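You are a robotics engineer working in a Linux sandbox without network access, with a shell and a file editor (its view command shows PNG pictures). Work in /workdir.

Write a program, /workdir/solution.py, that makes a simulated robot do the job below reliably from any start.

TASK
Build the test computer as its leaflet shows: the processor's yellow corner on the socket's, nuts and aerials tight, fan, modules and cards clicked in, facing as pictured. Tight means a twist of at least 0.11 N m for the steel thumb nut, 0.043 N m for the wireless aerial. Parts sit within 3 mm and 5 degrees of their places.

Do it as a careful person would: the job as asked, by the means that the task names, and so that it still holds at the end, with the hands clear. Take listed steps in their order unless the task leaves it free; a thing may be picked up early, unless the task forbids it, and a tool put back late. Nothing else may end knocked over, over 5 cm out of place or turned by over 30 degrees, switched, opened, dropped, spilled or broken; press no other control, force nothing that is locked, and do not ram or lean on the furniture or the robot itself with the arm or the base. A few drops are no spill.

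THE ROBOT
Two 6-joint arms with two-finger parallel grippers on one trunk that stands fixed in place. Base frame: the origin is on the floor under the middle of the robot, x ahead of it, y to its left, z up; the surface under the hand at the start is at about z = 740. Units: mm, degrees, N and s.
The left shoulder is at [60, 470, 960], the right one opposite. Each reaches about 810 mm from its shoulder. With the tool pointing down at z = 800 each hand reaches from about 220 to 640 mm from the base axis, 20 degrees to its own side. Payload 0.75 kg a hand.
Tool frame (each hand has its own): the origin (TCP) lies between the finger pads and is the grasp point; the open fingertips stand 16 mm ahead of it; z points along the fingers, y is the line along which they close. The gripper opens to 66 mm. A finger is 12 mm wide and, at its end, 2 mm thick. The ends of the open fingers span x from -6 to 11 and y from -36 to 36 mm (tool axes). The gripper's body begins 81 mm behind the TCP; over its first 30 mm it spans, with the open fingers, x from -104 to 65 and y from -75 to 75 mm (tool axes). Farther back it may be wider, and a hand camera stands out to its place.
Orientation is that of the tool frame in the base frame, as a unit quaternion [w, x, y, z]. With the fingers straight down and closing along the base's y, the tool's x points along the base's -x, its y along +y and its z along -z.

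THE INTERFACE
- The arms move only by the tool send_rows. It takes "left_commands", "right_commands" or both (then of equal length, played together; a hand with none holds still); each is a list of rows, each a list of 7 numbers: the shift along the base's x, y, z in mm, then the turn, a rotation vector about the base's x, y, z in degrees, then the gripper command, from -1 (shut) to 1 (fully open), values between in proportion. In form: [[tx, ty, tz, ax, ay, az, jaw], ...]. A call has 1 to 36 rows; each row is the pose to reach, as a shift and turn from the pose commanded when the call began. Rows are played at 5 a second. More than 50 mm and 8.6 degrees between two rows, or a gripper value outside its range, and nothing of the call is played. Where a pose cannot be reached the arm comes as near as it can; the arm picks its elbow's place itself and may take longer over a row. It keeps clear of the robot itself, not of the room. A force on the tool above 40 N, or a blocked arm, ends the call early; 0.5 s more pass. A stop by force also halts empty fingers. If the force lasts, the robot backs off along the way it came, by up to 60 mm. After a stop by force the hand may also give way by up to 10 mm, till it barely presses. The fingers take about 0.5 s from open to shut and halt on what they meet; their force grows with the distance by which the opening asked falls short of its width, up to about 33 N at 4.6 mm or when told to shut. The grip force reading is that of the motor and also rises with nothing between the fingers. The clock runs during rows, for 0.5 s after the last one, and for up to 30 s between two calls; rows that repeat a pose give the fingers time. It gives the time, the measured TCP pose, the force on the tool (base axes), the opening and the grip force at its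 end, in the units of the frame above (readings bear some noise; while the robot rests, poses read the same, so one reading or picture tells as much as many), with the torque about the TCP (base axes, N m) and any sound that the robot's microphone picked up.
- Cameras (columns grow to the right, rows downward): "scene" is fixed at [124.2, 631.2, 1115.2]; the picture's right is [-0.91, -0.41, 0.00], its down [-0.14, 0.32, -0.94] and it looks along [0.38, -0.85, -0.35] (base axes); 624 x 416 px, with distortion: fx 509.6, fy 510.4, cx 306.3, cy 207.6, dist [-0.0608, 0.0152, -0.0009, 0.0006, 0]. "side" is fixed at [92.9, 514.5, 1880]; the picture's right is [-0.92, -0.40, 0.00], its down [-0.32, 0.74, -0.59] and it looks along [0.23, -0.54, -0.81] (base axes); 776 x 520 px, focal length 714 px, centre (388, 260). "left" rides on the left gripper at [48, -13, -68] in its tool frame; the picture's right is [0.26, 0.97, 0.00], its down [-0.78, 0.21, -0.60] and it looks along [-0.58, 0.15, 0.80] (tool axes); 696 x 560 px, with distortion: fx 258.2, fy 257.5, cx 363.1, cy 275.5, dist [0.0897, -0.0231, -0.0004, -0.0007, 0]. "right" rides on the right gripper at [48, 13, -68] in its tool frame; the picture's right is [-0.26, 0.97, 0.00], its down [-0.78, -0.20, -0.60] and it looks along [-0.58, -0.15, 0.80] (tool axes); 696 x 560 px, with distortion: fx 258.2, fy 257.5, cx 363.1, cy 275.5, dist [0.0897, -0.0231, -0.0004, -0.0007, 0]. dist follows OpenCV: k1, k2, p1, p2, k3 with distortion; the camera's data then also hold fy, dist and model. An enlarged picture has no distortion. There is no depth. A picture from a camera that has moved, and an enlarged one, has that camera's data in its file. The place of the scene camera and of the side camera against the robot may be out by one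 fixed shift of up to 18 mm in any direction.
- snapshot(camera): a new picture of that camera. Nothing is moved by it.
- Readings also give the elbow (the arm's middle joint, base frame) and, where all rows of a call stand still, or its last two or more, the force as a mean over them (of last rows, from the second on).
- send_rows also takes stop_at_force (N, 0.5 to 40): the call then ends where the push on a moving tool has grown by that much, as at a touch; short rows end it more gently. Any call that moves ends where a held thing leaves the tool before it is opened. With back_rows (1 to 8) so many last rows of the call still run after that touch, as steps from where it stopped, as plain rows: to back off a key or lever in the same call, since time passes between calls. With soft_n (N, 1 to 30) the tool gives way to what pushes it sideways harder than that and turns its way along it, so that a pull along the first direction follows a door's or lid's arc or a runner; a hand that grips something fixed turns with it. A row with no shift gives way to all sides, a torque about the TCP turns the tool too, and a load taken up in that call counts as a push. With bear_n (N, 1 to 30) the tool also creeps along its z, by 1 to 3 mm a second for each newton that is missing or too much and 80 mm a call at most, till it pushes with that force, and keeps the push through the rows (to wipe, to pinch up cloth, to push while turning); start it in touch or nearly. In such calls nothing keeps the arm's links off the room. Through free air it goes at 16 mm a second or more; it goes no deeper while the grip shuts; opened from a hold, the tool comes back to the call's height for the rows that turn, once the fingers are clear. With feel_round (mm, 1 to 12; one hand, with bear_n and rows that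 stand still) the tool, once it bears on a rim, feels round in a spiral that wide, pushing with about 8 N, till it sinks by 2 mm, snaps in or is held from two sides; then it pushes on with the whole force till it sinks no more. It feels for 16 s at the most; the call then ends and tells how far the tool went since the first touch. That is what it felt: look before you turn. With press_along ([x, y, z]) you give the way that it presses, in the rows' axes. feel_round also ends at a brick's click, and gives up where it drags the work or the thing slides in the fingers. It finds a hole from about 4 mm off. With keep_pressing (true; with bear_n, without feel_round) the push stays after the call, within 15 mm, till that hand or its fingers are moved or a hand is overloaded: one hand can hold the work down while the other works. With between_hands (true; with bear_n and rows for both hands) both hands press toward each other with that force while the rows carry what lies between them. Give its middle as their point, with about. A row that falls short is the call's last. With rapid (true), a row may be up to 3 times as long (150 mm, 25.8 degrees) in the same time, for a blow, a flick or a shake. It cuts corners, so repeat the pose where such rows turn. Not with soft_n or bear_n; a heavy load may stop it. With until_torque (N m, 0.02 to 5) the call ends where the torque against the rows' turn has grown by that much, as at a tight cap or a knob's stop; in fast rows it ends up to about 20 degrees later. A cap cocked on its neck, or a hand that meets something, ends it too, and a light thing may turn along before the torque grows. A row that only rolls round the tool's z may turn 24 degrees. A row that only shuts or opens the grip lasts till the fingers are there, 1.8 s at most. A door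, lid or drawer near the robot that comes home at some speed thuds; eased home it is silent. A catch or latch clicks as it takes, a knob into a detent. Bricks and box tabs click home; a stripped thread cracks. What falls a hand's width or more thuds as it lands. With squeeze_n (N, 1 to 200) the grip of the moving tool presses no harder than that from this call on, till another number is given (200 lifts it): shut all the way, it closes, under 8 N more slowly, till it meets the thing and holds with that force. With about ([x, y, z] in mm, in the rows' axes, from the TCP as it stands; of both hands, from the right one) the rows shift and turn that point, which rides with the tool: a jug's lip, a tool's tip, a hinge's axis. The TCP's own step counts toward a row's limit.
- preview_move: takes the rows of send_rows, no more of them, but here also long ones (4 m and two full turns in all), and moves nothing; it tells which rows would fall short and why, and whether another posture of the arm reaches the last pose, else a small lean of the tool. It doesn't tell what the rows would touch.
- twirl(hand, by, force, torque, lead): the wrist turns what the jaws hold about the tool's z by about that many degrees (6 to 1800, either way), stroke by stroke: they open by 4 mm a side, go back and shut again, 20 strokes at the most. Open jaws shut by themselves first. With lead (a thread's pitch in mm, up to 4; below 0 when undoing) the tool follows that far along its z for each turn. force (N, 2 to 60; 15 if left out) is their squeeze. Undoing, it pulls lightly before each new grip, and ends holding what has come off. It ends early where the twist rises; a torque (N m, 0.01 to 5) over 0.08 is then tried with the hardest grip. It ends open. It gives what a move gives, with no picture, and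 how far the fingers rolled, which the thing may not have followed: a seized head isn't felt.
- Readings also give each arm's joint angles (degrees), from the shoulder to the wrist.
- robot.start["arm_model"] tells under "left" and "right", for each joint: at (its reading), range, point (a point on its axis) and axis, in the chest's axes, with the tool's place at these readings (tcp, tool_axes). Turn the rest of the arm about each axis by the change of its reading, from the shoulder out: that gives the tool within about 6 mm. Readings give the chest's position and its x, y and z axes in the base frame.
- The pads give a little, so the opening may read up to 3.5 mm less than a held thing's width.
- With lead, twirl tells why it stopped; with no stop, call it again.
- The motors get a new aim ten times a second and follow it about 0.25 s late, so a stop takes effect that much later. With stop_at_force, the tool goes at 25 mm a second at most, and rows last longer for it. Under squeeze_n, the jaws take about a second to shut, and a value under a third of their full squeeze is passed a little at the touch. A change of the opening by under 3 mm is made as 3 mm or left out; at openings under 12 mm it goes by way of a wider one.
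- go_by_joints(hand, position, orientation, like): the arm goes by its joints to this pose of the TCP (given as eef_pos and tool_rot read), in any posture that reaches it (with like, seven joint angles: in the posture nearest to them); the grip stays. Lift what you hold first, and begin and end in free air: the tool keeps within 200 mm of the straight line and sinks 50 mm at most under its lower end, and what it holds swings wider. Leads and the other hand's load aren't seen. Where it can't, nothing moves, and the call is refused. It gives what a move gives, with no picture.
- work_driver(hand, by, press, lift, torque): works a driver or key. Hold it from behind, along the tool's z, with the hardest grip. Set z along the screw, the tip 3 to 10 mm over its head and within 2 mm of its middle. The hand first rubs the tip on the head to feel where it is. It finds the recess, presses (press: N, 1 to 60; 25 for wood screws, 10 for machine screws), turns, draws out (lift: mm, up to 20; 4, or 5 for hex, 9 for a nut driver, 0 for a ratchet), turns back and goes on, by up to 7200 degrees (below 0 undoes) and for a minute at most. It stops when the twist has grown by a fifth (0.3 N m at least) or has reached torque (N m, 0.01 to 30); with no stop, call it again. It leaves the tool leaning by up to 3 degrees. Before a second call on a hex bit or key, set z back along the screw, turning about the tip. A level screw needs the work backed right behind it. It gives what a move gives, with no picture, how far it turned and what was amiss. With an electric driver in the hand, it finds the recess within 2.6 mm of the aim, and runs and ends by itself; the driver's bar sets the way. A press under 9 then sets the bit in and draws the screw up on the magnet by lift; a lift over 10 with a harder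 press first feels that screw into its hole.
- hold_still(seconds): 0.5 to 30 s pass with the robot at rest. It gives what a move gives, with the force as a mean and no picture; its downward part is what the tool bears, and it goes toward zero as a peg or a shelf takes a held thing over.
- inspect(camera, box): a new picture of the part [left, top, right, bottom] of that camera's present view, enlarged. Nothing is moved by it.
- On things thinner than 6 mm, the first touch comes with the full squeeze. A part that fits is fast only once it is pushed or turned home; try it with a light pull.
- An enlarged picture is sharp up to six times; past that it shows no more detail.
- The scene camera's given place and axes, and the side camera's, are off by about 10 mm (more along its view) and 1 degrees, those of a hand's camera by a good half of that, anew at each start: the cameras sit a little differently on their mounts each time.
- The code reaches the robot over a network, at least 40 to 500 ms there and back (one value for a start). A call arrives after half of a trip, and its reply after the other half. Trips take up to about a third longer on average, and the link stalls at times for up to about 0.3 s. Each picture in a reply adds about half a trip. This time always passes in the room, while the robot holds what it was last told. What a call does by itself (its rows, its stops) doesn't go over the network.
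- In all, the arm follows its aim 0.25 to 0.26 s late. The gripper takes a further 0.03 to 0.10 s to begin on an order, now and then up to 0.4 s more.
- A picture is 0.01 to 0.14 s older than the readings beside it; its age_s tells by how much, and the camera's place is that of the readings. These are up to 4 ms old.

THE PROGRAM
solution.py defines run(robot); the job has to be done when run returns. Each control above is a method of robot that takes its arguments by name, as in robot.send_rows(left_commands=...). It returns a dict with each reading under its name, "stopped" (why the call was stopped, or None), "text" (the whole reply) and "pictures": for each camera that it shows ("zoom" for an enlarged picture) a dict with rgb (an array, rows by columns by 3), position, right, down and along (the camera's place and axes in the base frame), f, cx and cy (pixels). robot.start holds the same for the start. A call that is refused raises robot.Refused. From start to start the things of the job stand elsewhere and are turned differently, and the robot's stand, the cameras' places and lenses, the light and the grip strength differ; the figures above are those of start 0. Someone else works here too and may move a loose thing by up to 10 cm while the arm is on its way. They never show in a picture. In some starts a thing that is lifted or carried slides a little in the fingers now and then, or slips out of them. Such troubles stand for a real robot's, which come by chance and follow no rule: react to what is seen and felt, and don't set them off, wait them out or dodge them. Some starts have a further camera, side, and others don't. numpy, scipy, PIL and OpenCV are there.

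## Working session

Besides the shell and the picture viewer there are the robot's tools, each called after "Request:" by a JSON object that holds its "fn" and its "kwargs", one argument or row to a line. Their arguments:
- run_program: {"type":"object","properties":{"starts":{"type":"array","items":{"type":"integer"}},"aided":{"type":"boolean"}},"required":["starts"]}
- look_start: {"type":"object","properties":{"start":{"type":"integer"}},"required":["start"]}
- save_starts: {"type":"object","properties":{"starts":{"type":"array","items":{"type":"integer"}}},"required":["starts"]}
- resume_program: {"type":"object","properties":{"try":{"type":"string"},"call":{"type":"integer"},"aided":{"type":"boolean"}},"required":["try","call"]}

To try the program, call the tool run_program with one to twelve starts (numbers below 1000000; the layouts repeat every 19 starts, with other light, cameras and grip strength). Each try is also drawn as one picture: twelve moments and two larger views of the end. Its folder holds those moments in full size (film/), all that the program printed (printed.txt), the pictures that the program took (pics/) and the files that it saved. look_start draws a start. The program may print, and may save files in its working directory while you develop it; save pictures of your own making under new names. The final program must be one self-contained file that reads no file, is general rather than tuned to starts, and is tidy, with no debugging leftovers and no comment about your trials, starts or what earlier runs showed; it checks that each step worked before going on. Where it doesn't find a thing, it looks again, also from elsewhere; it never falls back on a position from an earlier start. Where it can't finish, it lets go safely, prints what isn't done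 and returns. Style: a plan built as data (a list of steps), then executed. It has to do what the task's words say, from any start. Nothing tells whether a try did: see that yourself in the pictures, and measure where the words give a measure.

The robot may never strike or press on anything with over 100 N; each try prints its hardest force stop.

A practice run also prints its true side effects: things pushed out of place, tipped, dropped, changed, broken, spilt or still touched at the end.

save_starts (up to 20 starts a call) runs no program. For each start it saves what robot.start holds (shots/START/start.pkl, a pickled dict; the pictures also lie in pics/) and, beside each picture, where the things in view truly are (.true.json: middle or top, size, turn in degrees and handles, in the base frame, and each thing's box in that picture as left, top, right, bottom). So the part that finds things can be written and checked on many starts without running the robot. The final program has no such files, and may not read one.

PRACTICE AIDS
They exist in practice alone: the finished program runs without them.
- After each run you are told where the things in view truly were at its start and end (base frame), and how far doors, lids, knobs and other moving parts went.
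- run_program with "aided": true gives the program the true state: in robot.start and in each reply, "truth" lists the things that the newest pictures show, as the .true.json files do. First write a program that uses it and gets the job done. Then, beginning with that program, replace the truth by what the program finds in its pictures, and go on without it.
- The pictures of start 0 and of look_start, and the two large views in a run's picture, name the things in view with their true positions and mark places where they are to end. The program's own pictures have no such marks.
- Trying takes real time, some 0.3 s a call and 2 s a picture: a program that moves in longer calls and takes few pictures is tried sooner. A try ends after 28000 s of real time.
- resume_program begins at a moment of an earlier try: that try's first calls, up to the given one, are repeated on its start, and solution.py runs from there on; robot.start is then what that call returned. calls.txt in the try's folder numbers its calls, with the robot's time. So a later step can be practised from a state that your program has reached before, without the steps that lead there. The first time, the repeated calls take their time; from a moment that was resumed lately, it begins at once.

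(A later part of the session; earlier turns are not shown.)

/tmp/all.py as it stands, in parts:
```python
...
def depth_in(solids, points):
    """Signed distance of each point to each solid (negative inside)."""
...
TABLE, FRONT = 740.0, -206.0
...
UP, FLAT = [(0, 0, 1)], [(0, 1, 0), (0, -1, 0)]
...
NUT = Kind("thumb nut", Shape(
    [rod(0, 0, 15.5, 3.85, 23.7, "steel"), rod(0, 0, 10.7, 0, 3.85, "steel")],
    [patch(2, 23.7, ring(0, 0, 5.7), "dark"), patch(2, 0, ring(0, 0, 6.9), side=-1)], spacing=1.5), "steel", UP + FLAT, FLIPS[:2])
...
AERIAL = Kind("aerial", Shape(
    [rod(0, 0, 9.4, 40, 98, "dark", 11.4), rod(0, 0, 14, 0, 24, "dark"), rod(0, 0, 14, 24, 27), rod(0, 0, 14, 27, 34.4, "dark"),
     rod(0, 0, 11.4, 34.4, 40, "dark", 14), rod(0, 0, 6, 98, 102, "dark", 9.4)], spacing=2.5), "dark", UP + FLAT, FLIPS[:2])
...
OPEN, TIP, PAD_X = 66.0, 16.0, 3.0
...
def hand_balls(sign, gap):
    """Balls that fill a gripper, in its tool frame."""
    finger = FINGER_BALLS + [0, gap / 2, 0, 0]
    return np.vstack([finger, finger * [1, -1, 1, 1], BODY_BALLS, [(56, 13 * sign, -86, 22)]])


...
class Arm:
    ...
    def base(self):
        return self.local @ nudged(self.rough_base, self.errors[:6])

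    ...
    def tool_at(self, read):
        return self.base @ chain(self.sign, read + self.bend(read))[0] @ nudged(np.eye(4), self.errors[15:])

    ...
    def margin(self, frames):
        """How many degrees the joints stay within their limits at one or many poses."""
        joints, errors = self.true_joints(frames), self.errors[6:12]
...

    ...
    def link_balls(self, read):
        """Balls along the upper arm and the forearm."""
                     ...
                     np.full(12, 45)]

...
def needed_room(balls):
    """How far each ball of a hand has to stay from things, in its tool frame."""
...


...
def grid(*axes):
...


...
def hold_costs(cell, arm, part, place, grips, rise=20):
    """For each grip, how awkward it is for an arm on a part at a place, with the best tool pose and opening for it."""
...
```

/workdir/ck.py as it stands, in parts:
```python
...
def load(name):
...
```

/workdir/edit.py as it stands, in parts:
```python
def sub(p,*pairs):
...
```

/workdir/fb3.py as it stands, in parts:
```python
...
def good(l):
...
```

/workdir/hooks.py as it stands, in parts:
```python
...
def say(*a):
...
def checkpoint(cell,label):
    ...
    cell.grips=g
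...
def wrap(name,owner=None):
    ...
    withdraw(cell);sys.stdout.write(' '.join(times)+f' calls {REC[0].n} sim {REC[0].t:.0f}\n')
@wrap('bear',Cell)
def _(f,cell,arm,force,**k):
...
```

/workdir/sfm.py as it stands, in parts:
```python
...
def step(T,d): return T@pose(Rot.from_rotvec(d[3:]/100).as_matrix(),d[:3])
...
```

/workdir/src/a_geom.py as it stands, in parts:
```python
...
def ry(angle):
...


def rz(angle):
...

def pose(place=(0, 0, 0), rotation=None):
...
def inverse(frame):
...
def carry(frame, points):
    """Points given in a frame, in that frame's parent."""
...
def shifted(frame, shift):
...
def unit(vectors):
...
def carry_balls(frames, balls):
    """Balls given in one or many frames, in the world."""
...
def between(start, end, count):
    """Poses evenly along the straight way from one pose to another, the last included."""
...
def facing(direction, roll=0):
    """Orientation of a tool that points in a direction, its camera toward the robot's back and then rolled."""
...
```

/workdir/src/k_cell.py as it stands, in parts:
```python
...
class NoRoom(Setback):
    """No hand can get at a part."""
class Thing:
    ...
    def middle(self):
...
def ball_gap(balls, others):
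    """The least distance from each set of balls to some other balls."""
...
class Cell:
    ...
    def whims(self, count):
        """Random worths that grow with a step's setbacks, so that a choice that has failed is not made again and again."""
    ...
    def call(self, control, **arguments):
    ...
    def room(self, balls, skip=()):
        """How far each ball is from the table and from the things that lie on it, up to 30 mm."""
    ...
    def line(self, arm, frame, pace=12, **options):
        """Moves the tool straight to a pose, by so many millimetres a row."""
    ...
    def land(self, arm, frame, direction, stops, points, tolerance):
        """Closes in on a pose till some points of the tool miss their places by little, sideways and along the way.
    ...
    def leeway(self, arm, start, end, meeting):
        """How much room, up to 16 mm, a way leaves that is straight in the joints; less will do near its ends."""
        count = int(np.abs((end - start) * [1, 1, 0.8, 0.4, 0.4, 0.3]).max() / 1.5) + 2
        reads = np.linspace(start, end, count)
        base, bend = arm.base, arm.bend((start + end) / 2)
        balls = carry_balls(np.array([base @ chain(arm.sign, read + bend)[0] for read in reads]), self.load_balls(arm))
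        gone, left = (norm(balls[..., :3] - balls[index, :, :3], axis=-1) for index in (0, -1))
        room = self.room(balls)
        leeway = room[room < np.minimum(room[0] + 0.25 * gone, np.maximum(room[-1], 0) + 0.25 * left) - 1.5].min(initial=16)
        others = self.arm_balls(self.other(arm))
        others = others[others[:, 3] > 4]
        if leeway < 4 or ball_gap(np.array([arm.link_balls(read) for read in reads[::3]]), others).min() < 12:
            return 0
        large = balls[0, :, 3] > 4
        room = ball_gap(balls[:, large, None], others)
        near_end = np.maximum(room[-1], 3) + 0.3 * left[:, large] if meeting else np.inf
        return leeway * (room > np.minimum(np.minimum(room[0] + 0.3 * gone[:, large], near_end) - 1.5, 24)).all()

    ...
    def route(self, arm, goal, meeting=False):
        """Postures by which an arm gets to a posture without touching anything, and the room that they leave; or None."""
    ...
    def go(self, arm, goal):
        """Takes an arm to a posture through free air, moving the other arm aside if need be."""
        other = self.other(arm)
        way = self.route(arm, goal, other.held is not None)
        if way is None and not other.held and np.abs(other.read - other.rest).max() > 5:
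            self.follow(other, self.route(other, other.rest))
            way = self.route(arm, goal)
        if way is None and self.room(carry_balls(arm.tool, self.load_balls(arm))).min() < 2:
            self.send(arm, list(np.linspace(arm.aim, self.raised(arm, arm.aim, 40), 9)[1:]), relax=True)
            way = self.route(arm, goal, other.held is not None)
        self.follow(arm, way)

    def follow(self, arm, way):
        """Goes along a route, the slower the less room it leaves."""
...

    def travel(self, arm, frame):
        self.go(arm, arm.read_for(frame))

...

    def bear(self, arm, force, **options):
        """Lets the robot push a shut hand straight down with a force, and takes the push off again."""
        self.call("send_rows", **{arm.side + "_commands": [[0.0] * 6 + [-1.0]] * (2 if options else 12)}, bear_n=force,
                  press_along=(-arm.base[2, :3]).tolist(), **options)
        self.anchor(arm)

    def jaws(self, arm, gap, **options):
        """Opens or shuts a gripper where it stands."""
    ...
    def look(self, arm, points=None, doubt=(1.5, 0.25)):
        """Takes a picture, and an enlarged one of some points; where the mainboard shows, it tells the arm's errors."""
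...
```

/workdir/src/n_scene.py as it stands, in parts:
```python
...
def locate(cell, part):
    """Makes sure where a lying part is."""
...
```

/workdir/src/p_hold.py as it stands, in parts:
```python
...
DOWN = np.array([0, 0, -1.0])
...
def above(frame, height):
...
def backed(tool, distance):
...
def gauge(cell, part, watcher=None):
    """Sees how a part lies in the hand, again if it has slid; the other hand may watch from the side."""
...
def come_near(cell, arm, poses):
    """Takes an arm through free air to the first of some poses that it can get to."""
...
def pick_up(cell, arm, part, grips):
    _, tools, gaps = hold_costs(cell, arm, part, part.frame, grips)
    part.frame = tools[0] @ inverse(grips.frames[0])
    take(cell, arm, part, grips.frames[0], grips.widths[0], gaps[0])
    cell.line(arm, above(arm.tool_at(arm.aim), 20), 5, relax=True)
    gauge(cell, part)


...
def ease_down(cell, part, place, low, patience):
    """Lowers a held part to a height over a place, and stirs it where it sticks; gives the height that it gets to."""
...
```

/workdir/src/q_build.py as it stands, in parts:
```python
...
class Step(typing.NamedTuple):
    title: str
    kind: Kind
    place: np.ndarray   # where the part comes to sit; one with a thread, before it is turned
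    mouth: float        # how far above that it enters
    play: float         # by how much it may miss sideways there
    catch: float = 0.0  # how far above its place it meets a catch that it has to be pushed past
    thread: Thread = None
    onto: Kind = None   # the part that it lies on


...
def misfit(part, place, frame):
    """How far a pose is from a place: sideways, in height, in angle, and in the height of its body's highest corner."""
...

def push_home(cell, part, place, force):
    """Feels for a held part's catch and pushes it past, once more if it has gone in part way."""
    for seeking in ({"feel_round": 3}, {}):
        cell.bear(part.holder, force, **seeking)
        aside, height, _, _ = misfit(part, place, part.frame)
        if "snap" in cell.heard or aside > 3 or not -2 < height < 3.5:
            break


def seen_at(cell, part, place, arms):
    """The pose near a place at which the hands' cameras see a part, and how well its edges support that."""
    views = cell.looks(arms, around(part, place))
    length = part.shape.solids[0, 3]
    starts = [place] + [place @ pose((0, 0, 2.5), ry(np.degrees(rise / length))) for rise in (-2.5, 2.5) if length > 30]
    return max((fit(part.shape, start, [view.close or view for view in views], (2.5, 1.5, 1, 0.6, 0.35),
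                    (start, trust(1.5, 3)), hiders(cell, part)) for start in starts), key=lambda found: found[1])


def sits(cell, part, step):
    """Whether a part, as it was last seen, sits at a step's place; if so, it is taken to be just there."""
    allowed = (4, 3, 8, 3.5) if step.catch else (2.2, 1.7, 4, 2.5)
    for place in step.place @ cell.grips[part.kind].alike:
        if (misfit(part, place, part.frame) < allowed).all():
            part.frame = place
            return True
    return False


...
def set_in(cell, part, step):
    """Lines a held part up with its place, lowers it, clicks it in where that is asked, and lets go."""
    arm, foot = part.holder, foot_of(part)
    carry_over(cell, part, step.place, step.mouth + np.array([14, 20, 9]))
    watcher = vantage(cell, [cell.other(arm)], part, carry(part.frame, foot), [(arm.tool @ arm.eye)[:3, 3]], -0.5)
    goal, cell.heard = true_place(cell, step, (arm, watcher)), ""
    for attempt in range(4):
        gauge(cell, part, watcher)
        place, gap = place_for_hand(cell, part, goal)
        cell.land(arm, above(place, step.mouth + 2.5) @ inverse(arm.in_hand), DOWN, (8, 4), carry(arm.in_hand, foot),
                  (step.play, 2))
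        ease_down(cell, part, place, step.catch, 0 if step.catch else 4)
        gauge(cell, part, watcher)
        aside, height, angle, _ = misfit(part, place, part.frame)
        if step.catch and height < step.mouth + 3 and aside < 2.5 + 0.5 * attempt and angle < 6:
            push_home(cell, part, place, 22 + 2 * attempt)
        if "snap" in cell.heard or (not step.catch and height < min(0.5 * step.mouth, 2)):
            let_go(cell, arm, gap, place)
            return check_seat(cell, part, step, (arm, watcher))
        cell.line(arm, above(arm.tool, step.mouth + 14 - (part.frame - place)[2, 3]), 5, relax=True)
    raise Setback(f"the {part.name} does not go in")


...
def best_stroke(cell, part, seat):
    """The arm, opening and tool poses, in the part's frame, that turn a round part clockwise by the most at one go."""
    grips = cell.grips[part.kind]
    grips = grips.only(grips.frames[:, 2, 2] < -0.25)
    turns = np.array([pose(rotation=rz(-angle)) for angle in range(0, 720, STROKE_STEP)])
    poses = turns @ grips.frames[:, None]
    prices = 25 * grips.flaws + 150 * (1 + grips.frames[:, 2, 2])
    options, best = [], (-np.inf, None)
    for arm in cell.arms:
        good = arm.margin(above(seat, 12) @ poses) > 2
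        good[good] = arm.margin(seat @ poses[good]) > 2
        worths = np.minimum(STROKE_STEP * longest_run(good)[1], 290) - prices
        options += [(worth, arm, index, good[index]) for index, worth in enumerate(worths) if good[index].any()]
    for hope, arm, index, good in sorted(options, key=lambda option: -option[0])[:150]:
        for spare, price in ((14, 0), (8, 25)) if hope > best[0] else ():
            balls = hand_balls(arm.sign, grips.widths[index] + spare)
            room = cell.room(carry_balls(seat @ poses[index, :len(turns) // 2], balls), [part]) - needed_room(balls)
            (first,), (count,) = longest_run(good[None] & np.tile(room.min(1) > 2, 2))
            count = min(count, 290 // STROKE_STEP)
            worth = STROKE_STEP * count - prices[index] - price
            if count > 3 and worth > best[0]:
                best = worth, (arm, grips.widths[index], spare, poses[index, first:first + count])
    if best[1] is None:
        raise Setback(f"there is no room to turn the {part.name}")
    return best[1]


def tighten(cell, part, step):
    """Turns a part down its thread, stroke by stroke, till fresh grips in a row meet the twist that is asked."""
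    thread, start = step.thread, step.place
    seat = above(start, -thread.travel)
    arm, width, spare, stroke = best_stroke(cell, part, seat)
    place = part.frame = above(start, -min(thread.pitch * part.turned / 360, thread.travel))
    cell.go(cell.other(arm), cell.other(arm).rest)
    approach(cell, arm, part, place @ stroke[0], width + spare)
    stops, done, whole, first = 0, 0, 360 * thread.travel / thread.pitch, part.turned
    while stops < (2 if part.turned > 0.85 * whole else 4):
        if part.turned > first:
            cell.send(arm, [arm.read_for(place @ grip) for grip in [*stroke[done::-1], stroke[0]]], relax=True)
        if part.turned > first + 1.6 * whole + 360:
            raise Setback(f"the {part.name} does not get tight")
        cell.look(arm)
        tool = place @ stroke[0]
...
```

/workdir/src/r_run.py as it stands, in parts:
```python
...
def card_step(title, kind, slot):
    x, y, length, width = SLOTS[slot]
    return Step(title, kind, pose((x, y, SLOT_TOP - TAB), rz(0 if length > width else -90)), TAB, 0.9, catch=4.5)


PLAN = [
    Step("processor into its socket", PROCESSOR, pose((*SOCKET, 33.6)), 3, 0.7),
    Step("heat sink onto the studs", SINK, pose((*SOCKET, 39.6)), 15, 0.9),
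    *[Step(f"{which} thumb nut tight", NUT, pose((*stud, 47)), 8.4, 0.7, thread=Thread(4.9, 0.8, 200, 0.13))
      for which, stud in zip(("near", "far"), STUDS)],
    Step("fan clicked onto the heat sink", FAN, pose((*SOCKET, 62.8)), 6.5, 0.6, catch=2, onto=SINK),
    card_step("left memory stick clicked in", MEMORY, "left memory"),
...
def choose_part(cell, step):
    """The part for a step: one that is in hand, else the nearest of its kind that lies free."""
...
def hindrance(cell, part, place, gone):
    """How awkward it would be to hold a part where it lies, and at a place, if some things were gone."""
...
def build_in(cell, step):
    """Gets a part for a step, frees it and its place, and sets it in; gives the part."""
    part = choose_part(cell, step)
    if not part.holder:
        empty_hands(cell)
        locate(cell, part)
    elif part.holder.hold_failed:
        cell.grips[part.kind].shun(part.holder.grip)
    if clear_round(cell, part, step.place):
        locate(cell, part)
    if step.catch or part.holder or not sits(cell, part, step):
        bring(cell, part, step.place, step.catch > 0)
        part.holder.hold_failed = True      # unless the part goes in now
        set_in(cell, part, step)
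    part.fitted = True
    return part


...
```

```bash
cd /workdir && ./py - <<'E'
from edit import *
sub('k_cell.py',('''        if leeway < 4 or ball_gap(np.array([arm.link_balls(read) for read in reads[::3]]), others).min() < 12:
            return 0
''','''        links = ball_gap(np.array([arm.link_balls(read) for read in reads[::3]]), others)
        if leeway < 4 or links.min() < min(12, links[0] - 3):
            return 0
'''),('''    def bear(self, arm, force, **options):
        """Lets the robot push a shut hand straight down with a force, and takes the push off again."""
        self.call("send_rows", **{arm.side + "_commands": [[0.0] * 6 + [-1.0]] * (2 if options else 12)}, bear_n=force,
                  press_along=(-arm.base[2, :3]).tolist(), **options)
''','''    def feel_in(self, arm, force):
        """Lets the robot feel for the hole under a held part and push it in with a force; takes the push off again."""
        self.call("send_rows", **{arm.side + "_commands": [[0.0] * 6 + [-1.0]] * 2}, bear_n=force, feel_round=3,
                  press_along=(-arm.base[2, :3]).tolist())
'''),('''    def travel(self, arm, frame):''','''    def make_way(self, arm):
        """Sends the other arm to its rest, if it holds nothing and can get there."""
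        other = self.other(arm)
        if not other.held and np.abs(other.read - other.rest).max() > 5:
            with contextlib.suppress(NoWay):
                self.follow(other, self.route(other, other.rest))

    def travel(self, arm, frame):'''),
('''        if way is None and not other.held and np.abs(other.read - other.rest).max() > 5:
            self.follow(other, self.route(other, other.rest))
''','''        if way is None and not other.held:
            self.make_way(arm)
'''))
between('q_build.py','def push_home(','def seen_at(','')
sub('q_build.py',('''        cell.land(arm, above(place, step.mouth + 2.5) @ inverse(arm.in_hand), DOWN, (8, 4), carry(arm.in_hand, foot),
                  (step.play, 2))
        ease_down(cell, part, place, step.catch, 0 if step.catch else 4)
        gauge(cell, part, watcher)
        aside, height, angle, _ = misfit(part, place, part.frame)
        if step.catch and height < step.mouth + 3 and aside < 2.5 + 0.5 * attempt and angle < 6:
            push_home(cell, part, place, 22 + 2 * attempt)
        if "snap" in cell.heard or (not step.catch and height < min(0.5 * step.mouth, 2)):
''','''        at_mouth = above(place, step.mouth + (-1 if step.clicks else 2.5)) @ inverse(arm.in_hand)
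        cell.land(arm, at_mouth, DOWN, (8, 4), carry(arm.in_hand, foot), (step.play, 2))
        if not step.clicks:
            ease_down(cell, part, place, 0, 4)
        gauge(cell, part, watcher)
        aside, height, angle, _ = misfit(part, place, part.frame)
        if step.clicks and height < step.mouth + 3 and aside < 2 + 0.5 * attempt and angle < 6:
            cell.feel_in(arm, 22 + 2 * attempt)
        if "snap" in cell.heard or (not step.clicks and height < min(0.5 * step.mouth, 2)):
'''),('''    catch: float = 0.0  # how far above its place it meets a catch that it has to be pushed past
''','''    clicks: bool = False
'''),('if step.catch else (2.2','if step.clicks else (2.2'),
('''        good[good] = arm.margin(seat @ poses[good]) > 2
''','''        good[good] = (arm.margin(seat @ poses[good]) > 2) & (arm.margin(backed(seat @ poses[good], 28)) > 0)
'''),('    cell.go(cell.other(arm), cell.other(arm).rest)\n','    cell.make_way(arm)\n'))
sub('r_run.py',('TAB, 0.9, catch=4.5)','TAB, 0.9, clicks=True)'),('catch=2, onto','clicks=True, onto'),('if step.catch or part','if step.clicks or part'),('step.catch > 0','step.clicks'))
sub('n_scene.py',('            cell.go(cell.other(arm), cell.other(arm).rest)\n','            cell.make_way(arm)\n'))
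sub('p_hold.py',('''    part.frame = tools[0] @ inverse(grips.frames[0])
''','''    part.frame = tools[0] @ inverse(grips.frames[0])
    cell.make_way(arm)
'''))
open('src/p_hold.py','a').write('''

def shoves(cell, part):
    """Ways and lengths by which a lying part can slide freely to where a hand gets at it, the best first."""
    skin = carry_balls(part.frame, np.insert(part.shape.skin[::3], 3, 0, axis=1))
    least, options = min(cell.room(skin, [part]).min(), 0) - 1.5, []
    long_axis = part.frame[:3, np.argmax(part.shape.high - part.shape.low)]
    for angle in range(0, 360, 30):
        way = rz(angle) @ unit(long_axis * [1, 1, 0] + [1e-6, 0, 0])
        for length in range(5, 71, 5):
            moved = shifted(part.frame, length * way)
            on_table = (np.abs(part.middle[:2] + length * way[:2]) < (-FRONT - 25, 440)).all()
            if not on_table or cell.room(skin + np.r_[length * way, 0], [part]).min() < least:
                break
            if length % 15 == 10 and length > 15:
                cost = min(hold_costs(cell, arm, part, moved, cell.grips[part.kind])[0].min() for arm in cell.arms)
                options.append((min(cost, 30) + 0.02 * length + cell.whims(1)[0], way, length))
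    return [option[1:] for option in sorted(options, key=lambda option: option[0])]


def pushers(cell, arm, part, way, length):
    """The first and last pose for shut fingers that push a part along a way, with how awkward that is; or None."""
    skin = carry(part.frame, part.shape.skin)
    skin = skin[np.abs((skin - part.middle) @ np.cross(way, UP[0])) < 4]
    rear = skin[skin @ way < (skin @ way).min() + 4]
    behind = np.r_[part.middle[:2] + ((rear - part.middle) @ way).min() * way[:2], min(rear[:, 2].min() + 2, part.middle[2])]
    balls, options = hand_balls(arm.sign, 0), []
    for tilt, heading, roll in grid((0, 15, 30, 45), range(0, 360, 30), range(0, 360, 30)):
        tool = pose(behind, facing(rz(heading) @ ry(-tilt) @ DOWN, roll)) @ pose((-3.5, 0, -TIP))
        first, last = shifted(tool, -12 * way), shifted(tool, (length - 3) * way)
        if arm.margin(np.array([first, last, above(first, 30), above(last, 30)])).min() < 2:
            continue
        path = np.array(between(above(first, 20), first, 2) + between(first, last, 7))
        slack = (cell.room(carry_balls(path, balls), [part]) - needed_room(balls)).min()
        touch = depth_in(part.shape.solids, carry(inverse(part.frame) @ tool, balls[:, :3])).min(1) - balls[:, 3]
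        if slack > -0.5 and touch.min() > -7 and touch[balls[:, 2] < -5].min() > -3:
            options.append((0.05 * tilt + 3 * np.exp(-slack) + 2 * abs(tool[:3, 0] @ way), arm, first, last))
    return min(options, key=lambda option: option[0], default=None)


def shove(cell, part):
    """Pushes a lying part that no hand can get at to a better place."""
    for way, length in shoves(cell, part)[:10]:
        options = [option for arm in cell.arms if (option := pushers(cell, arm, part, way, length))]
        if options:
            _, arm, first, last = min(options, key=lambda option: option[0])
            cell.make_way(arm)
            cell.jaws(arm, 0)
            come_near(cell, arm, [above(first, height) for height in (30, 45, 20)])
            cell.look(arm)
            if cell.land(arm, first, DOWN, (14, 8, 4), [(0, 0, TIP)], (1.5, 1)):
                part.frame = shifted(part.frame, length * way)
                cell.line(arm, last, 3, stop_at_force=25)
            cell.line(arm, shifted(arm.tool_at(arm.aim), -4 * way - 30 * DOWN), 6, relax=True)
            return cell.jaws(arm, OPEN)
    raise NoRoom(f"no hand can get at the {part.name}")
''')
sub('r_run.py',('''    if step.clicks or part.holder or not sits(cell, part, step):
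''','''    if step.clicks or part.holder or not sits(cell, part, step):
        if not part.holder and hindrance(cell, part, None, []) > 39 - 7 * min(cell.setbacks, 4):
            shove(cell, part)
            locate(cell, part)
'''))
E
sed -i "s/@wrap('bear',Cell)/@wrap('feel_in',Cell)/" hooks.py
cat >> hooks.py <<'E'
@wrap('shove')
def _(f,cell,part):
    checkpoint(cell,'shove');m=part.middle;r=f(cell,part);say('  shoved',part.name,part.middle-m);return r
E
grep -n "def between" -A8 src/a_geom.py; grep -n "def facing" -A8 src/a_geom.py
cat > t.py <<'E'
from ck import *
cell=load('040_start4/ck_0684');part=choose_part(cell,PLAN[6]);t0=time.time()
S=shoves(cell,part);print(time.time()-t0,hindrance(cell,part,None,[]))
for way,l in S[:5]:
    t0=time.time();print(way,l,[hold_costs(cell,a,part,shifted(part.frame,l*way),cell.grips[part.kind])[0].min() for a in cell.arms])
    for a in cell.arms:
        o=pushers(cell,a,part,way,l)
        if o: print('   ',a.side,o[0],o[2][:3,3],o[2][:3,2],o[2][:3,0],time.time()-t0)
for f in sorted(glob.glob('runs/040_start*/ck*loose*')):
    cell=load(f[5:]);done=len(cell.did);k=NUT if 'nut' in f else AERIAL;part=[t for t in cell.things if t.kind is k and t.fitted]
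    for p in part:
        try: r=best_stroke(cell,p,above(p.frame,-4.9 if k is NUT else -1.8));print(f[5:25],p.middle.round(),r[0].side,len(r[3])*6,180-tilt(r[3][0]))
        except Setback as e: print(f,e)
E
./py t.py
```

```text
101:def between(start, end, count):
102-    """Poses evenly along the straight way from one pose to another, the last included."""
103-    step = offset(start, end)
104-    return [nudged(start, step * share) for share in np.arange(1, count + 1) / count]
105-
106-
107-def facing(direction, roll=0):
108-    """Orientation of a tool that points in a direction, its camera toward the robot's back and then rolled."""
109-    tip = np.cross([0, 0, -1.0], direction)
107:def facing(direction, roll=0):
108-    """Orientation of a tool that points in a direction, its camera toward the robot's back and then rolled."""
109-    tip = np.cross([0, 0, -1.0], direction)
110-    angle = np.degrees(np.arctan2(norm(tip), -direction[2]))
111-    return turn(unit(tip) * angle) @ rz(roll) @ ry(180)
1.3507575988769531 40
[ 1. -0.  0.] 55 [np.float64(inf), np.float64(0.47078879607380003)]
    right 0.0065513243539441005 [ -26.07 -213.45   34.84] [-0. -0. -1.] [ 0.  1. -0.] 1.4702556133270264
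[ 1. -0.  0.] 70 [np.float64(inf), np.float64(1.0636291882827114)]
    right 0.0065513243539441005 [ -26.07 -213.45   34.84] [-0. -0. -1.] [ 0.  1. -0.] 1.3748900890350342
[-1.  0.  0.] 40 [np.float64(inf), np.float64(3.7127841658090484)]
    right 0.006734337410941793 [ 130.93 -213.58   34.8 ] [-0. -0. -1.] [ 0.  1. -0.] 1.2444829940795898
[ 1. -0.  0.] 40 [np.float64(inf), np.float64(5.434266437387893)]
    right 0.0065513243539441005 [ -26.07 -213.45   34.84] [-0. -0. -1.] [ 0.  1. -0.] 1.3701729774475098
[-1.  0.  0.] 25 [np.float64(inf), np.float64(20.71078057417065)]
    right 0.006734337410941793 [ 130.93 -213.58   34.8 ] [-0. -0. -1.] [ 0.  1. -0.] 1.104990005493164
040_start13/ck_0327_ [-24.  37.  59.] right 120 20.0
040_start13/ck_0476_ [96. 37. 59.] right 36 40.0
040_start13/ck_0476_ [-24.  37.  59.] right 126 20.0
040_start13/ck_1109_ [  85. -127.   95.] right 132 20.0
040_start13/ck_1223_ [ -85. -127.   95.] right 288 10.0
040_start13/ck_1223_ [  85. -127.   95.] right 138 20.0
040_start4/ck_0214_l [-24.  37.  59.] left 288 10.0
040_start4/ck_0216_l [-24.  37.  59.] left 288 10.0
040_start4/ck_0325_l [96. 37. 59.] left 108 30.0
040_start4/ck_0325_l [-24.  37.  58.] left 288 10.0
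040_start4/ck_1016_l [  85. -127.   95.] right 282 10.0
040_start4/ck_1018_l [  85. -127.   95.] right 282 10.0
040_start4/ck_1020_l [  85. -127.   95.] right 282 10.0
040_start4/ck_1022_l [  85. -127.   95.] right 282 10.0
040_start4/ck_1097_l [  85. -127.   95.] right 282 10.0
040_start4/ck_1097_l [ -85. -127.   95.] right 288 10.0
```

```bash
cd /workdir && ls && ls runs | tail -20 && wc -l src/*.py
```

```text
__pycache__
armfit.py
armlib.py
bak_src_1
bak_src_2
bak_src_3
bak_src_4
bak_src_5
bak_src_6
bak_src_7
big.py
build.py
ck.py
closeload.py
col.py
col2.py
data
dev.py
e1.py
edit.py
exp.py
explib.py
fb2.py
fb3.py
fb4.py
fb5.py
fingfit.py
fingfit2.py
fitboard.py
fparts.py
ftray.py
hooks.py
kin.py
lagfit.py
lg.py
m4.py
mapspecks.py
mparts.py
mv.py
offline.py
pics
py
remap.py
runs
sfm.py
sfm2.py
sh.py
shots
solution.py
src
start0
t.py
t1.py
tclose.py
tfind.py
tm2.py
tmeasure.py
tplan.py
truths.py
tsearch.py
vis.py
026_start9
027_start9
028_start9
029_start9
030_start9
031_start9
032_start9
033_start0
033_start9
034_start0
035_start0
036_start0
037_start0
037_start3
038_start0
038_start3
039_start1
039_start6
040_start13
040_start4
   111 src/a_geom.py
   159 src/b_shape.py
   151 src/c_view.py
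    40 src/d_fit.py
    54 src/e_board.py
    62 src/f_parts.py
    77 src/g_hand.py
   116 src/h_sight.py
   230 src/i_search.py
   167 src/j_arm.py
   368 src/k_cell.py
   121 src/l_survey.py
   139 src/m_grips.py
   144 src/n_scene.py
   186 src/o_plan.py
   272 src/p_hold.py
   208 src/q_build.py
   142 src/r_run.py
  2747 total
```

```bash
cd /workdir && cat src/q_build.py src/r_run.py
```

```text
from p_hold import *


# ---------------------------------------------------------------- building the parts in

STROKE_STEP = 6     # degrees a row, in turning a part down its thread


class Thread(typing.NamedTuple):
    travel: float       # how far the part goes down its thread
    pitch: float
    squeeze: float      # the grip, which slips before the thread can strip
    twist: float        # the torque at which a stroke ends


class Step(typing.NamedTuple):
    title: str
    kind: Kind
    place: np.ndarray   # where the part comes to sit; one with a thread, before it is turned
    mouth: float        # how far above that it enters
    play: float         # by how much it may miss sideways there
    clicks: bool = False
    thread: Thread = None
    onto: Kind = None   # the part that it lies on


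def foot_of(part):
    """Some points at the lower end of a part, in its own frame."""
    low = part.shape.points[part.shape.points[:, 2] < 5]
    return low[pick_some(12, len(low))]


def misfit(part, place, frame):
    """How far a pose is from a place: sideways, in height, in angle, and in the height of its body's highest corner."""
    step, body = offset(place, frame), part.shape.solids[0]
    angle = np.degrees(np.arccos(min(frame[2, 2], 1))) if part.kind.round else norm(step[3:])
    return np.array([norm(step[:2]), abs(step[2]), angle, step[2] + np.abs(frame[2, :2]) @ body[3:5]])


def seen_at(cell, part, place, arms):
    """The pose near a place at which the hands' cameras see a part, and how well its edges support that."""
    views = cell.looks(arms, around(part, place))
    length = part.shape.solids[0, 3]
    starts = [place] + [place @ pose((0, 0, 2.5), ry(np.degrees(rise / length))) for rise in (-2.5, 2.5) if length > 30]
    return max((fit(part.shape, start, [view.close or view for view in views], (2.5, 1.5, 1, 0.6, 0.35),
                    (start, trust(1.5, 3)), hiders(cell, part)) for start in starts), key=lambda found: found[1])


def sits(cell, part, step):
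    """Whether a part, as it was last seen, sits at a step's place; if so, it is taken to be just there."""
    allowed = (4, 3, 8, 3.5) if step.clicks else (2.2, 1.7, 4, 2.5)
    for place in step.place @ cell.grips[part.kind].alike:
        if (misfit(part, place, part.frame) < allowed).all():
            part.frame = place
            return True
    return False


def check_seat(cell, part, step, arms):
    """Makes sure by the look of it that a part that was left at a step's place sits there."""
    left_at = part.frame
    part.frame, support = seen_at(cell, part, left_at, arms)
    if support < 0.3 or not sits(cell, part, step):
        part.frame = left_at
        locate(cell, part)
        if not sits(cell, part, step):
            raise Setback(f"the {part.name} does not sit in its place")


def true_place(cell, step, arms):
    """A step's place, moved with the part that it lies on."""
    for base in cell.things:
        if step.onto and base.kind is step.onto:
            step_aside = offset(base.frame, seen_at(cell, base, base.frame, arms)[0])
            return nudged(step.place, np.clip(step_aside * [1, 1, 0, 0, 0, 1], -1.3, 1.3))
    return step.place


def set_in(cell, part, step):
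    """Lines a held part up with its place, lowers it, clicks it in where that is asked, and lets go."""
    arm, foot = part.holder, foot_of(part)
    carry_over(cell, part, step.place, step.mouth + np.array([14, 20, 9]))
    watcher = vantage(cell, [cell.other(arm)], part, carry(part.frame, foot), [(arm.tool @ arm.eye)[:3, 3]], -0.5)
    goal, cell.heard = true_place(cell, step, (arm, watcher)), ""
    for attempt in range(4):
        gauge(cell, part, watcher)
        place, gap = place_for_hand(cell, part, goal)
        at_mouth = above(place, step.mouth + (-1 if step.clicks else 2.5)) @ inverse(arm.in_hand)
        cell.land(arm, at_mouth, DOWN, (8, 4), carry(arm.in_hand, foot), (step.play, 2))
        if not step.clicks:
            ease_down(cell, part, place, 0, 4)
        gauge(cell, part, watcher)
        aside, height, angle, _ = misfit(part, place, part.frame)
        if step.clicks and height < step.mouth + 3 and aside < 2 + 0.5 * attempt and angle < 6:
            cell.feel_in(arm, 22 + 2 * attempt)
        if "snap" in cell.heard or (not step.clicks and height < min(0.5 * step.mouth, 2)):
            let_go(cell, arm, gap, place)
            return check_seat(cell, part, step, (arm, watcher))
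        cell.line(arm, above(arm.tool, step.mouth + 14 - (part.frame - place)[2, 3]), 5, relax=True)
    raise Setback(f"the {part.name} does not go in")


def put_down(cell, part, place):
    arm = part.holder
    carry_over(cell, part, place, (20, 15, 30))
    gauge(cell, part)
    place, gap = place_for_hand(cell, part, place)
    cell.close_in(arm, above(place, 2) @ inverse(arm.in_hand), DOWN, (10, 5))
    ease_down(cell, part, place, -5, 1)
    let_go(cell, arm, gap, place)


def hand_over(cell, part, grip, width, place):
    giver, taker = part.holder, cell.other(part.holder)
    cell.travel(giver, place @ inverse(giver.in_hand))
    check_hold(cell, giver)
    take(cell, taker, part, grip, width, min(width + 10, OPEN))
    let_go(cell, giver, min(giver.width + 10, OPEN))
    gauge(cell, part)


def bring(cell, part, goal, pushed=False):
    """Takes a part from grip to grip till it is held by one that suits a goal; without a goal, sets it aside."""
    for _ in range(12):
        arm, grips, action, target = Transfer(cell, part, goal, pushed).solve()
        if not part.holder:
            pick_up(cell, arm, part, grips)
        elif action == "hand over":
            hand_over(cell, part, *target)
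        elif action == "put down":
            put_down(cell, part, target)
            if goal is None:
                return
            locate(cell, part)
        else:
            return
    raise Setback(f"the {part.name} does not get into a fitting grip")


def longest_run(good):
    """Where the longest stretch of true values begins, and its length, for each row."""
    lengths = np.zeros((len(good), good.shape[1] + 1), int)
    for column in reversed(range(good.shape[1])):
        lengths[:, column] = (lengths[:, column + 1] + 1) * good[:, column]
    return lengths.argmax(1), lengths.max(1)


def best_stroke(cell, part, seat):
    """The arm, opening and tool poses, in the part's frame, that turn a round part clockwise by the most at one go."""
    grips = cell.grips[part.kind]
    grips = grips.only(grips.frames[:, 2, 2] < -0.25)
    turns = np.array([pose(rotation=rz(-angle)) for angle in range(0, 720, STROKE_STEP)])
    poses = turns @ grips.frames[:, None]
    prices = 25 * grips.flaws + 150 * (1 + grips.frames[:, 2, 2])
    options, best = [], (-np.inf, None)
    for arm in cell.arms:
        good = arm.margin(above(seat, 12) @ poses) > 2
        good[good] = (arm.margin(seat @ poses[good]) > 2) & (arm.margin(backed(seat @ poses[good], 28)) > 0)
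        worths = np.minimum(STROKE_STEP * longest_run(good)[1], 290) - prices
        options += [(worth, arm, index, good[index]) for index, worth in enumerate(worths) if good[index].any()]
    for hope, arm, index, good in sorted(options, key=lambda option: -option[0])[:150]:
        for spare, price in ((14, 0), (8, 25)) if hope > best[0] else ():
            balls = hand_balls(arm.sign, grips.widths[index] + spare)
            room = cell.room(carry_balls(seat @ poses[index, :len(turns) // 2], balls), [part]) - needed_room(balls)
            (first,), (count,) = longest_run(good[None] & np.tile(room.min(1) > 2, 2))
            count = min(count, 290 // STROKE_STEP)
            worth = STROKE_STEP * count - prices[index] - price
            if count > 3 and worth > best[0]:
                best = worth, (arm, grips.widths[index], spare, poses[index, first:first + count])
    if best[1] is None:
        raise Setback(f"there is no room to turn the {part.name}")
    return best[1]


def tighten(cell, part, step):
    """Turns a part down its thread, stroke by stroke, till fresh grips in a row meet the twist that is asked."""
    thread, start = step.thread, step.place
    seat = above(start, -thread.travel)
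    arm, width, spare, stroke = best_stroke(cell, part, seat)
    place = part.frame = above(start, -min(thread.pitch * part.turned / 360, thread.travel))
    cell.make_way(arm)
    approach(cell, arm, part, place @ stroke[0], width + spare)
    stops, done, whole, first = 0, 0, 360 * thread.travel / thread.pitch, part.turned
    while stops < (2 if part.turned > 0.85 * whole else 4):
        if part.turned > first:
            cell.send(arm, [arm.read_for(place @ grip) for grip in [*stroke[done::-1], stroke[0]]], relax=True)
        if part.turned > first + 1.6 * whole + 360:
            raise Setback(f"the {part.name} does not get tight")
        cell.look(arm)
        tool = place @ stroke[0]
        if (np.abs(carry(inverse(tool), arm.tool[:3, 3])) > (2, 1.3, 2.5)).any():
            cell.land(arm, tool, tool[:3, 2], (14, 8, 4) if part.turned == first else (7, 3.5), [(0, 0, TIP)], (1.3, 2))
        cell.jaws(arm, 0, squeeze_n=thread.squeeze)
        if not -4.5 < arm.gap - width < 2.5:
            cell.jaws(arm, width + spare, squeeze_n=200)
            draw_back(cell, arm, part)
            raise Setback(f"the {arm.side} hand did not get hold of the {part.name}")
        try:
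            cell.send(arm, [arm.read_for(place @ grip) for grip in stroke[1:]], until_torque=thread.twist)
            done, stops = len(stroke) - 1, 0
        except Stopped as stop:
            done = np.argmin([apart(place @ grip, arm.tool)[1] for grip in stroke])
            stops = (stops + 1 if done <= 4 else 1) * ("torque" in str(stop))
        cell.jaws(arm, width + spare, squeeze_n=200)
        part.turned += STROKE_STEP * max(done, 1)
        place = part.frame = above(start, -min(thread.pitch * part.turned / 360, thread.travel))
    draw_back(cell, arm, part)
    check_seat(cell, part, step._replace(place=seat), (arm,))
from q_build import *


# ---------------------------------------------------------------- the job

def card_step(title, kind, slot):
    x, y, length, width = SLOTS[slot]
    return Step(title, kind, pose((x, y, SLOT_TOP - TAB), rz(0 if length > width else -90)), TAB, 0.9, clicks=True)


PLAN = [
    Step("processor into its socket", PROCESSOR, pose((*SOCKET, 33.6)), 3, 0.7),
    Step("heat sink onto the studs", SINK, pose((*SOCKET, 39.6)), 15, 0.9),
    *[Step(f"{which} thumb nut tight", NUT, pose((*stud, 47)), 8.4, 0.7, thread=Thread(4.9, 0.8, 200, 0.13))
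      for which, stud in zip(("near", "far"), STUDS)],
    Step("fan clicked onto the heat sink", FAN, pose((*SOCKET, 62.8)), 6.5, 0.6, clicks=True, onto=SINK),
    card_step("left memory stick clicked in", MEMORY, "left memory"),
    card_step("right memory stick clicked in", MEMORY, "right memory"),
    card_step("orange module clicked in", ORANGE, "orange"),
    card_step("yellow module clicked in", YELLOW, "yellow"),
    card_step("graphics card clicked in", GRAPHICS, "graphics"),
    card_step("sound card clicked in", SOUND, "sound"),
    *[Step(f"{which} aerial tight", AERIAL, pose((*post, 44)), 6.2, 0.8, thread=Thread(1.8, 0.6, 26, 0.06))
      for which, post in zip(("far", "near"), POSTS[::-1])],
]


def covers(other, part, place):
    """Whether a loose thing lies on a part that is at some place, or over it."""
    lifted = np.vstack([carry(above(place, height), part.shape.skin[::3]) for height in (6, 12, 20)])
    return depth_in(other.shape.solids, carry(inverse(other.frame), lifted)).min() < -1


def loose_things(cell, but):
    return [thing for thing in cell.things if thing.kind and not thing.fitted and thing.frame is not None and thing is not but]


def choose_part(cell, step):
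    """The part for a step: one that is in hand, else the nearest of its kind that lies free."""
    def trouble(part):
        if part.frame is None or part.holder:
            return -1 if part.holder else np.inf
        covered = any(covers(other, part, part.frame) for other in loose_things(cell, part))
        return norm(part.middle - step.place[:3, 3]) + 20 * hindrance(cell, part, None, []) + 1000 * covered
    return min((part for part in cell.things if part.kind is step.kind and not part.fitted), key=trouble)


def hindrance(cell, part, place, gone):
    """How awkward it would be to hold a part where it lies, and at a place, if some things were gone."""
    things, cell.things = cell.things, [thing for thing in cell.things if thing not in gone]
    transfer, cell.things = Transfer(cell, part, place), things
    return min(transfer.start.min(), 40) + (place is not None) * min(transfer.end.min(), 40)


def clear_round(cell, part, place):
    """Sets aside the loose parts that lie on a part or on its place, or that keep the hands from either."""
    loose = sorted(loose_things(cell, part), key=lambda other: min(
        ball_gap(carry_balls(frame, part.shape.balls), carry_balls(other.frame, other.shape.balls)) for frame in (part.frame, place)))
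    gone = [other for other in loose if covers(other, part, place) or (not part.holder and covers(other, part, part.frame))]
    spoilt = hindrance(cell, part, place, gone) - 10
    if spoilt > 0 and spoilt > hindrance(cell, part, place, loose):
        choices = [[*gone, *more] for count in (1, 2, 3) for more in itertools.combinations(loose[:6 - count], count)]
        gone = min([gone] + choices, key=lambda some: hindrance(cell, part, place, some) + 7 * len(some))
    for other in sorted(set(gone), key=lambda other: -other.middle[2]):
        empty_hands(cell)
        locate(cell, other)
        bring(cell, other, None)
    return bool(gone)


def empty_hands(cell):
    for arm in cell.arms:
        if arm.held:
            bring(cell, arm.held, None)


def build_in(cell, step):
    """Gets a part for a step, frees it and its place, and sets it in; gives the part."""
    part = choose_part(cell, step)
    if not part.holder:
        empty_hands(cell)
        locate(cell, part)
    elif part.holder.hold_failed:
        cell.grips[part.kind].shun(part.holder.grip)
    if clear_round(cell, part, step.place):
        locate(cell, part)
    if step.clicks or part.holder or not sits(cell, part, step):
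        if not part.holder and hindrance(cell, part, None, []) > 39 - 7 * min(cell.setbacks, 4):
            shove(cell, part)
            locate(cell, part)
        bring(cell, part, step.place, step.clicks)
        part.holder.hold_failed = True      # unless the part goes in now
        set_in(cell, part, step)
    part.fitted = True
    return part


def carry_out(cell, step):
    """Does a step, and goes at it anew after each setback."""
    part = None
    for cell.setbacks in range(12):
        try:
            for arm in cell.arms:
                check_hold(cell, arm)
            part = part or build_in(cell, step)
            return tighten(cell, part, step) if step.thread else None
        except (Setback, ValueError) as setback:
            print(f"{step.title}: {setback}")
    raise Setback("a step has failed too often")


def set_down(cell, arm):
    """Lowers what a hand holds straight down till it stands on something, and lets go."""
    with contextlib.suppress(Setback):
        ease_down(cell, arm.held, above(arm.held.frame, -250), 0, 1)
    let_go(cell, arm, min(arm.width + 12, OPEN), arm.held.frame)


def withdraw(cell):
    """Puts down what the hands still hold and takes them away from the work."""
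    for arm in cell.arms * 2:
        with contextlib.suppress(Setback, ValueError):
            check_hold(cell, arm)
            if arm.held:
                bring(cell, arm.held, None)
        with contextlib.suppress(Setback):
            if arm.held:
                set_down(cell, arm)
            cell.go(arm, arm.rest)


def run(robot):
    cell, done = Cell(robot), 0
    cell.grips = all_grips()
    try:
        take_stock(cell)
        for step in PLAN:
            carry_out(cell, step)
            done += 1
    except Setback as setback:
        print(f"Not done, as {setback}: " + ", ".join(step.title for step in PLAN[done:]))
    withdraw(cell)
```

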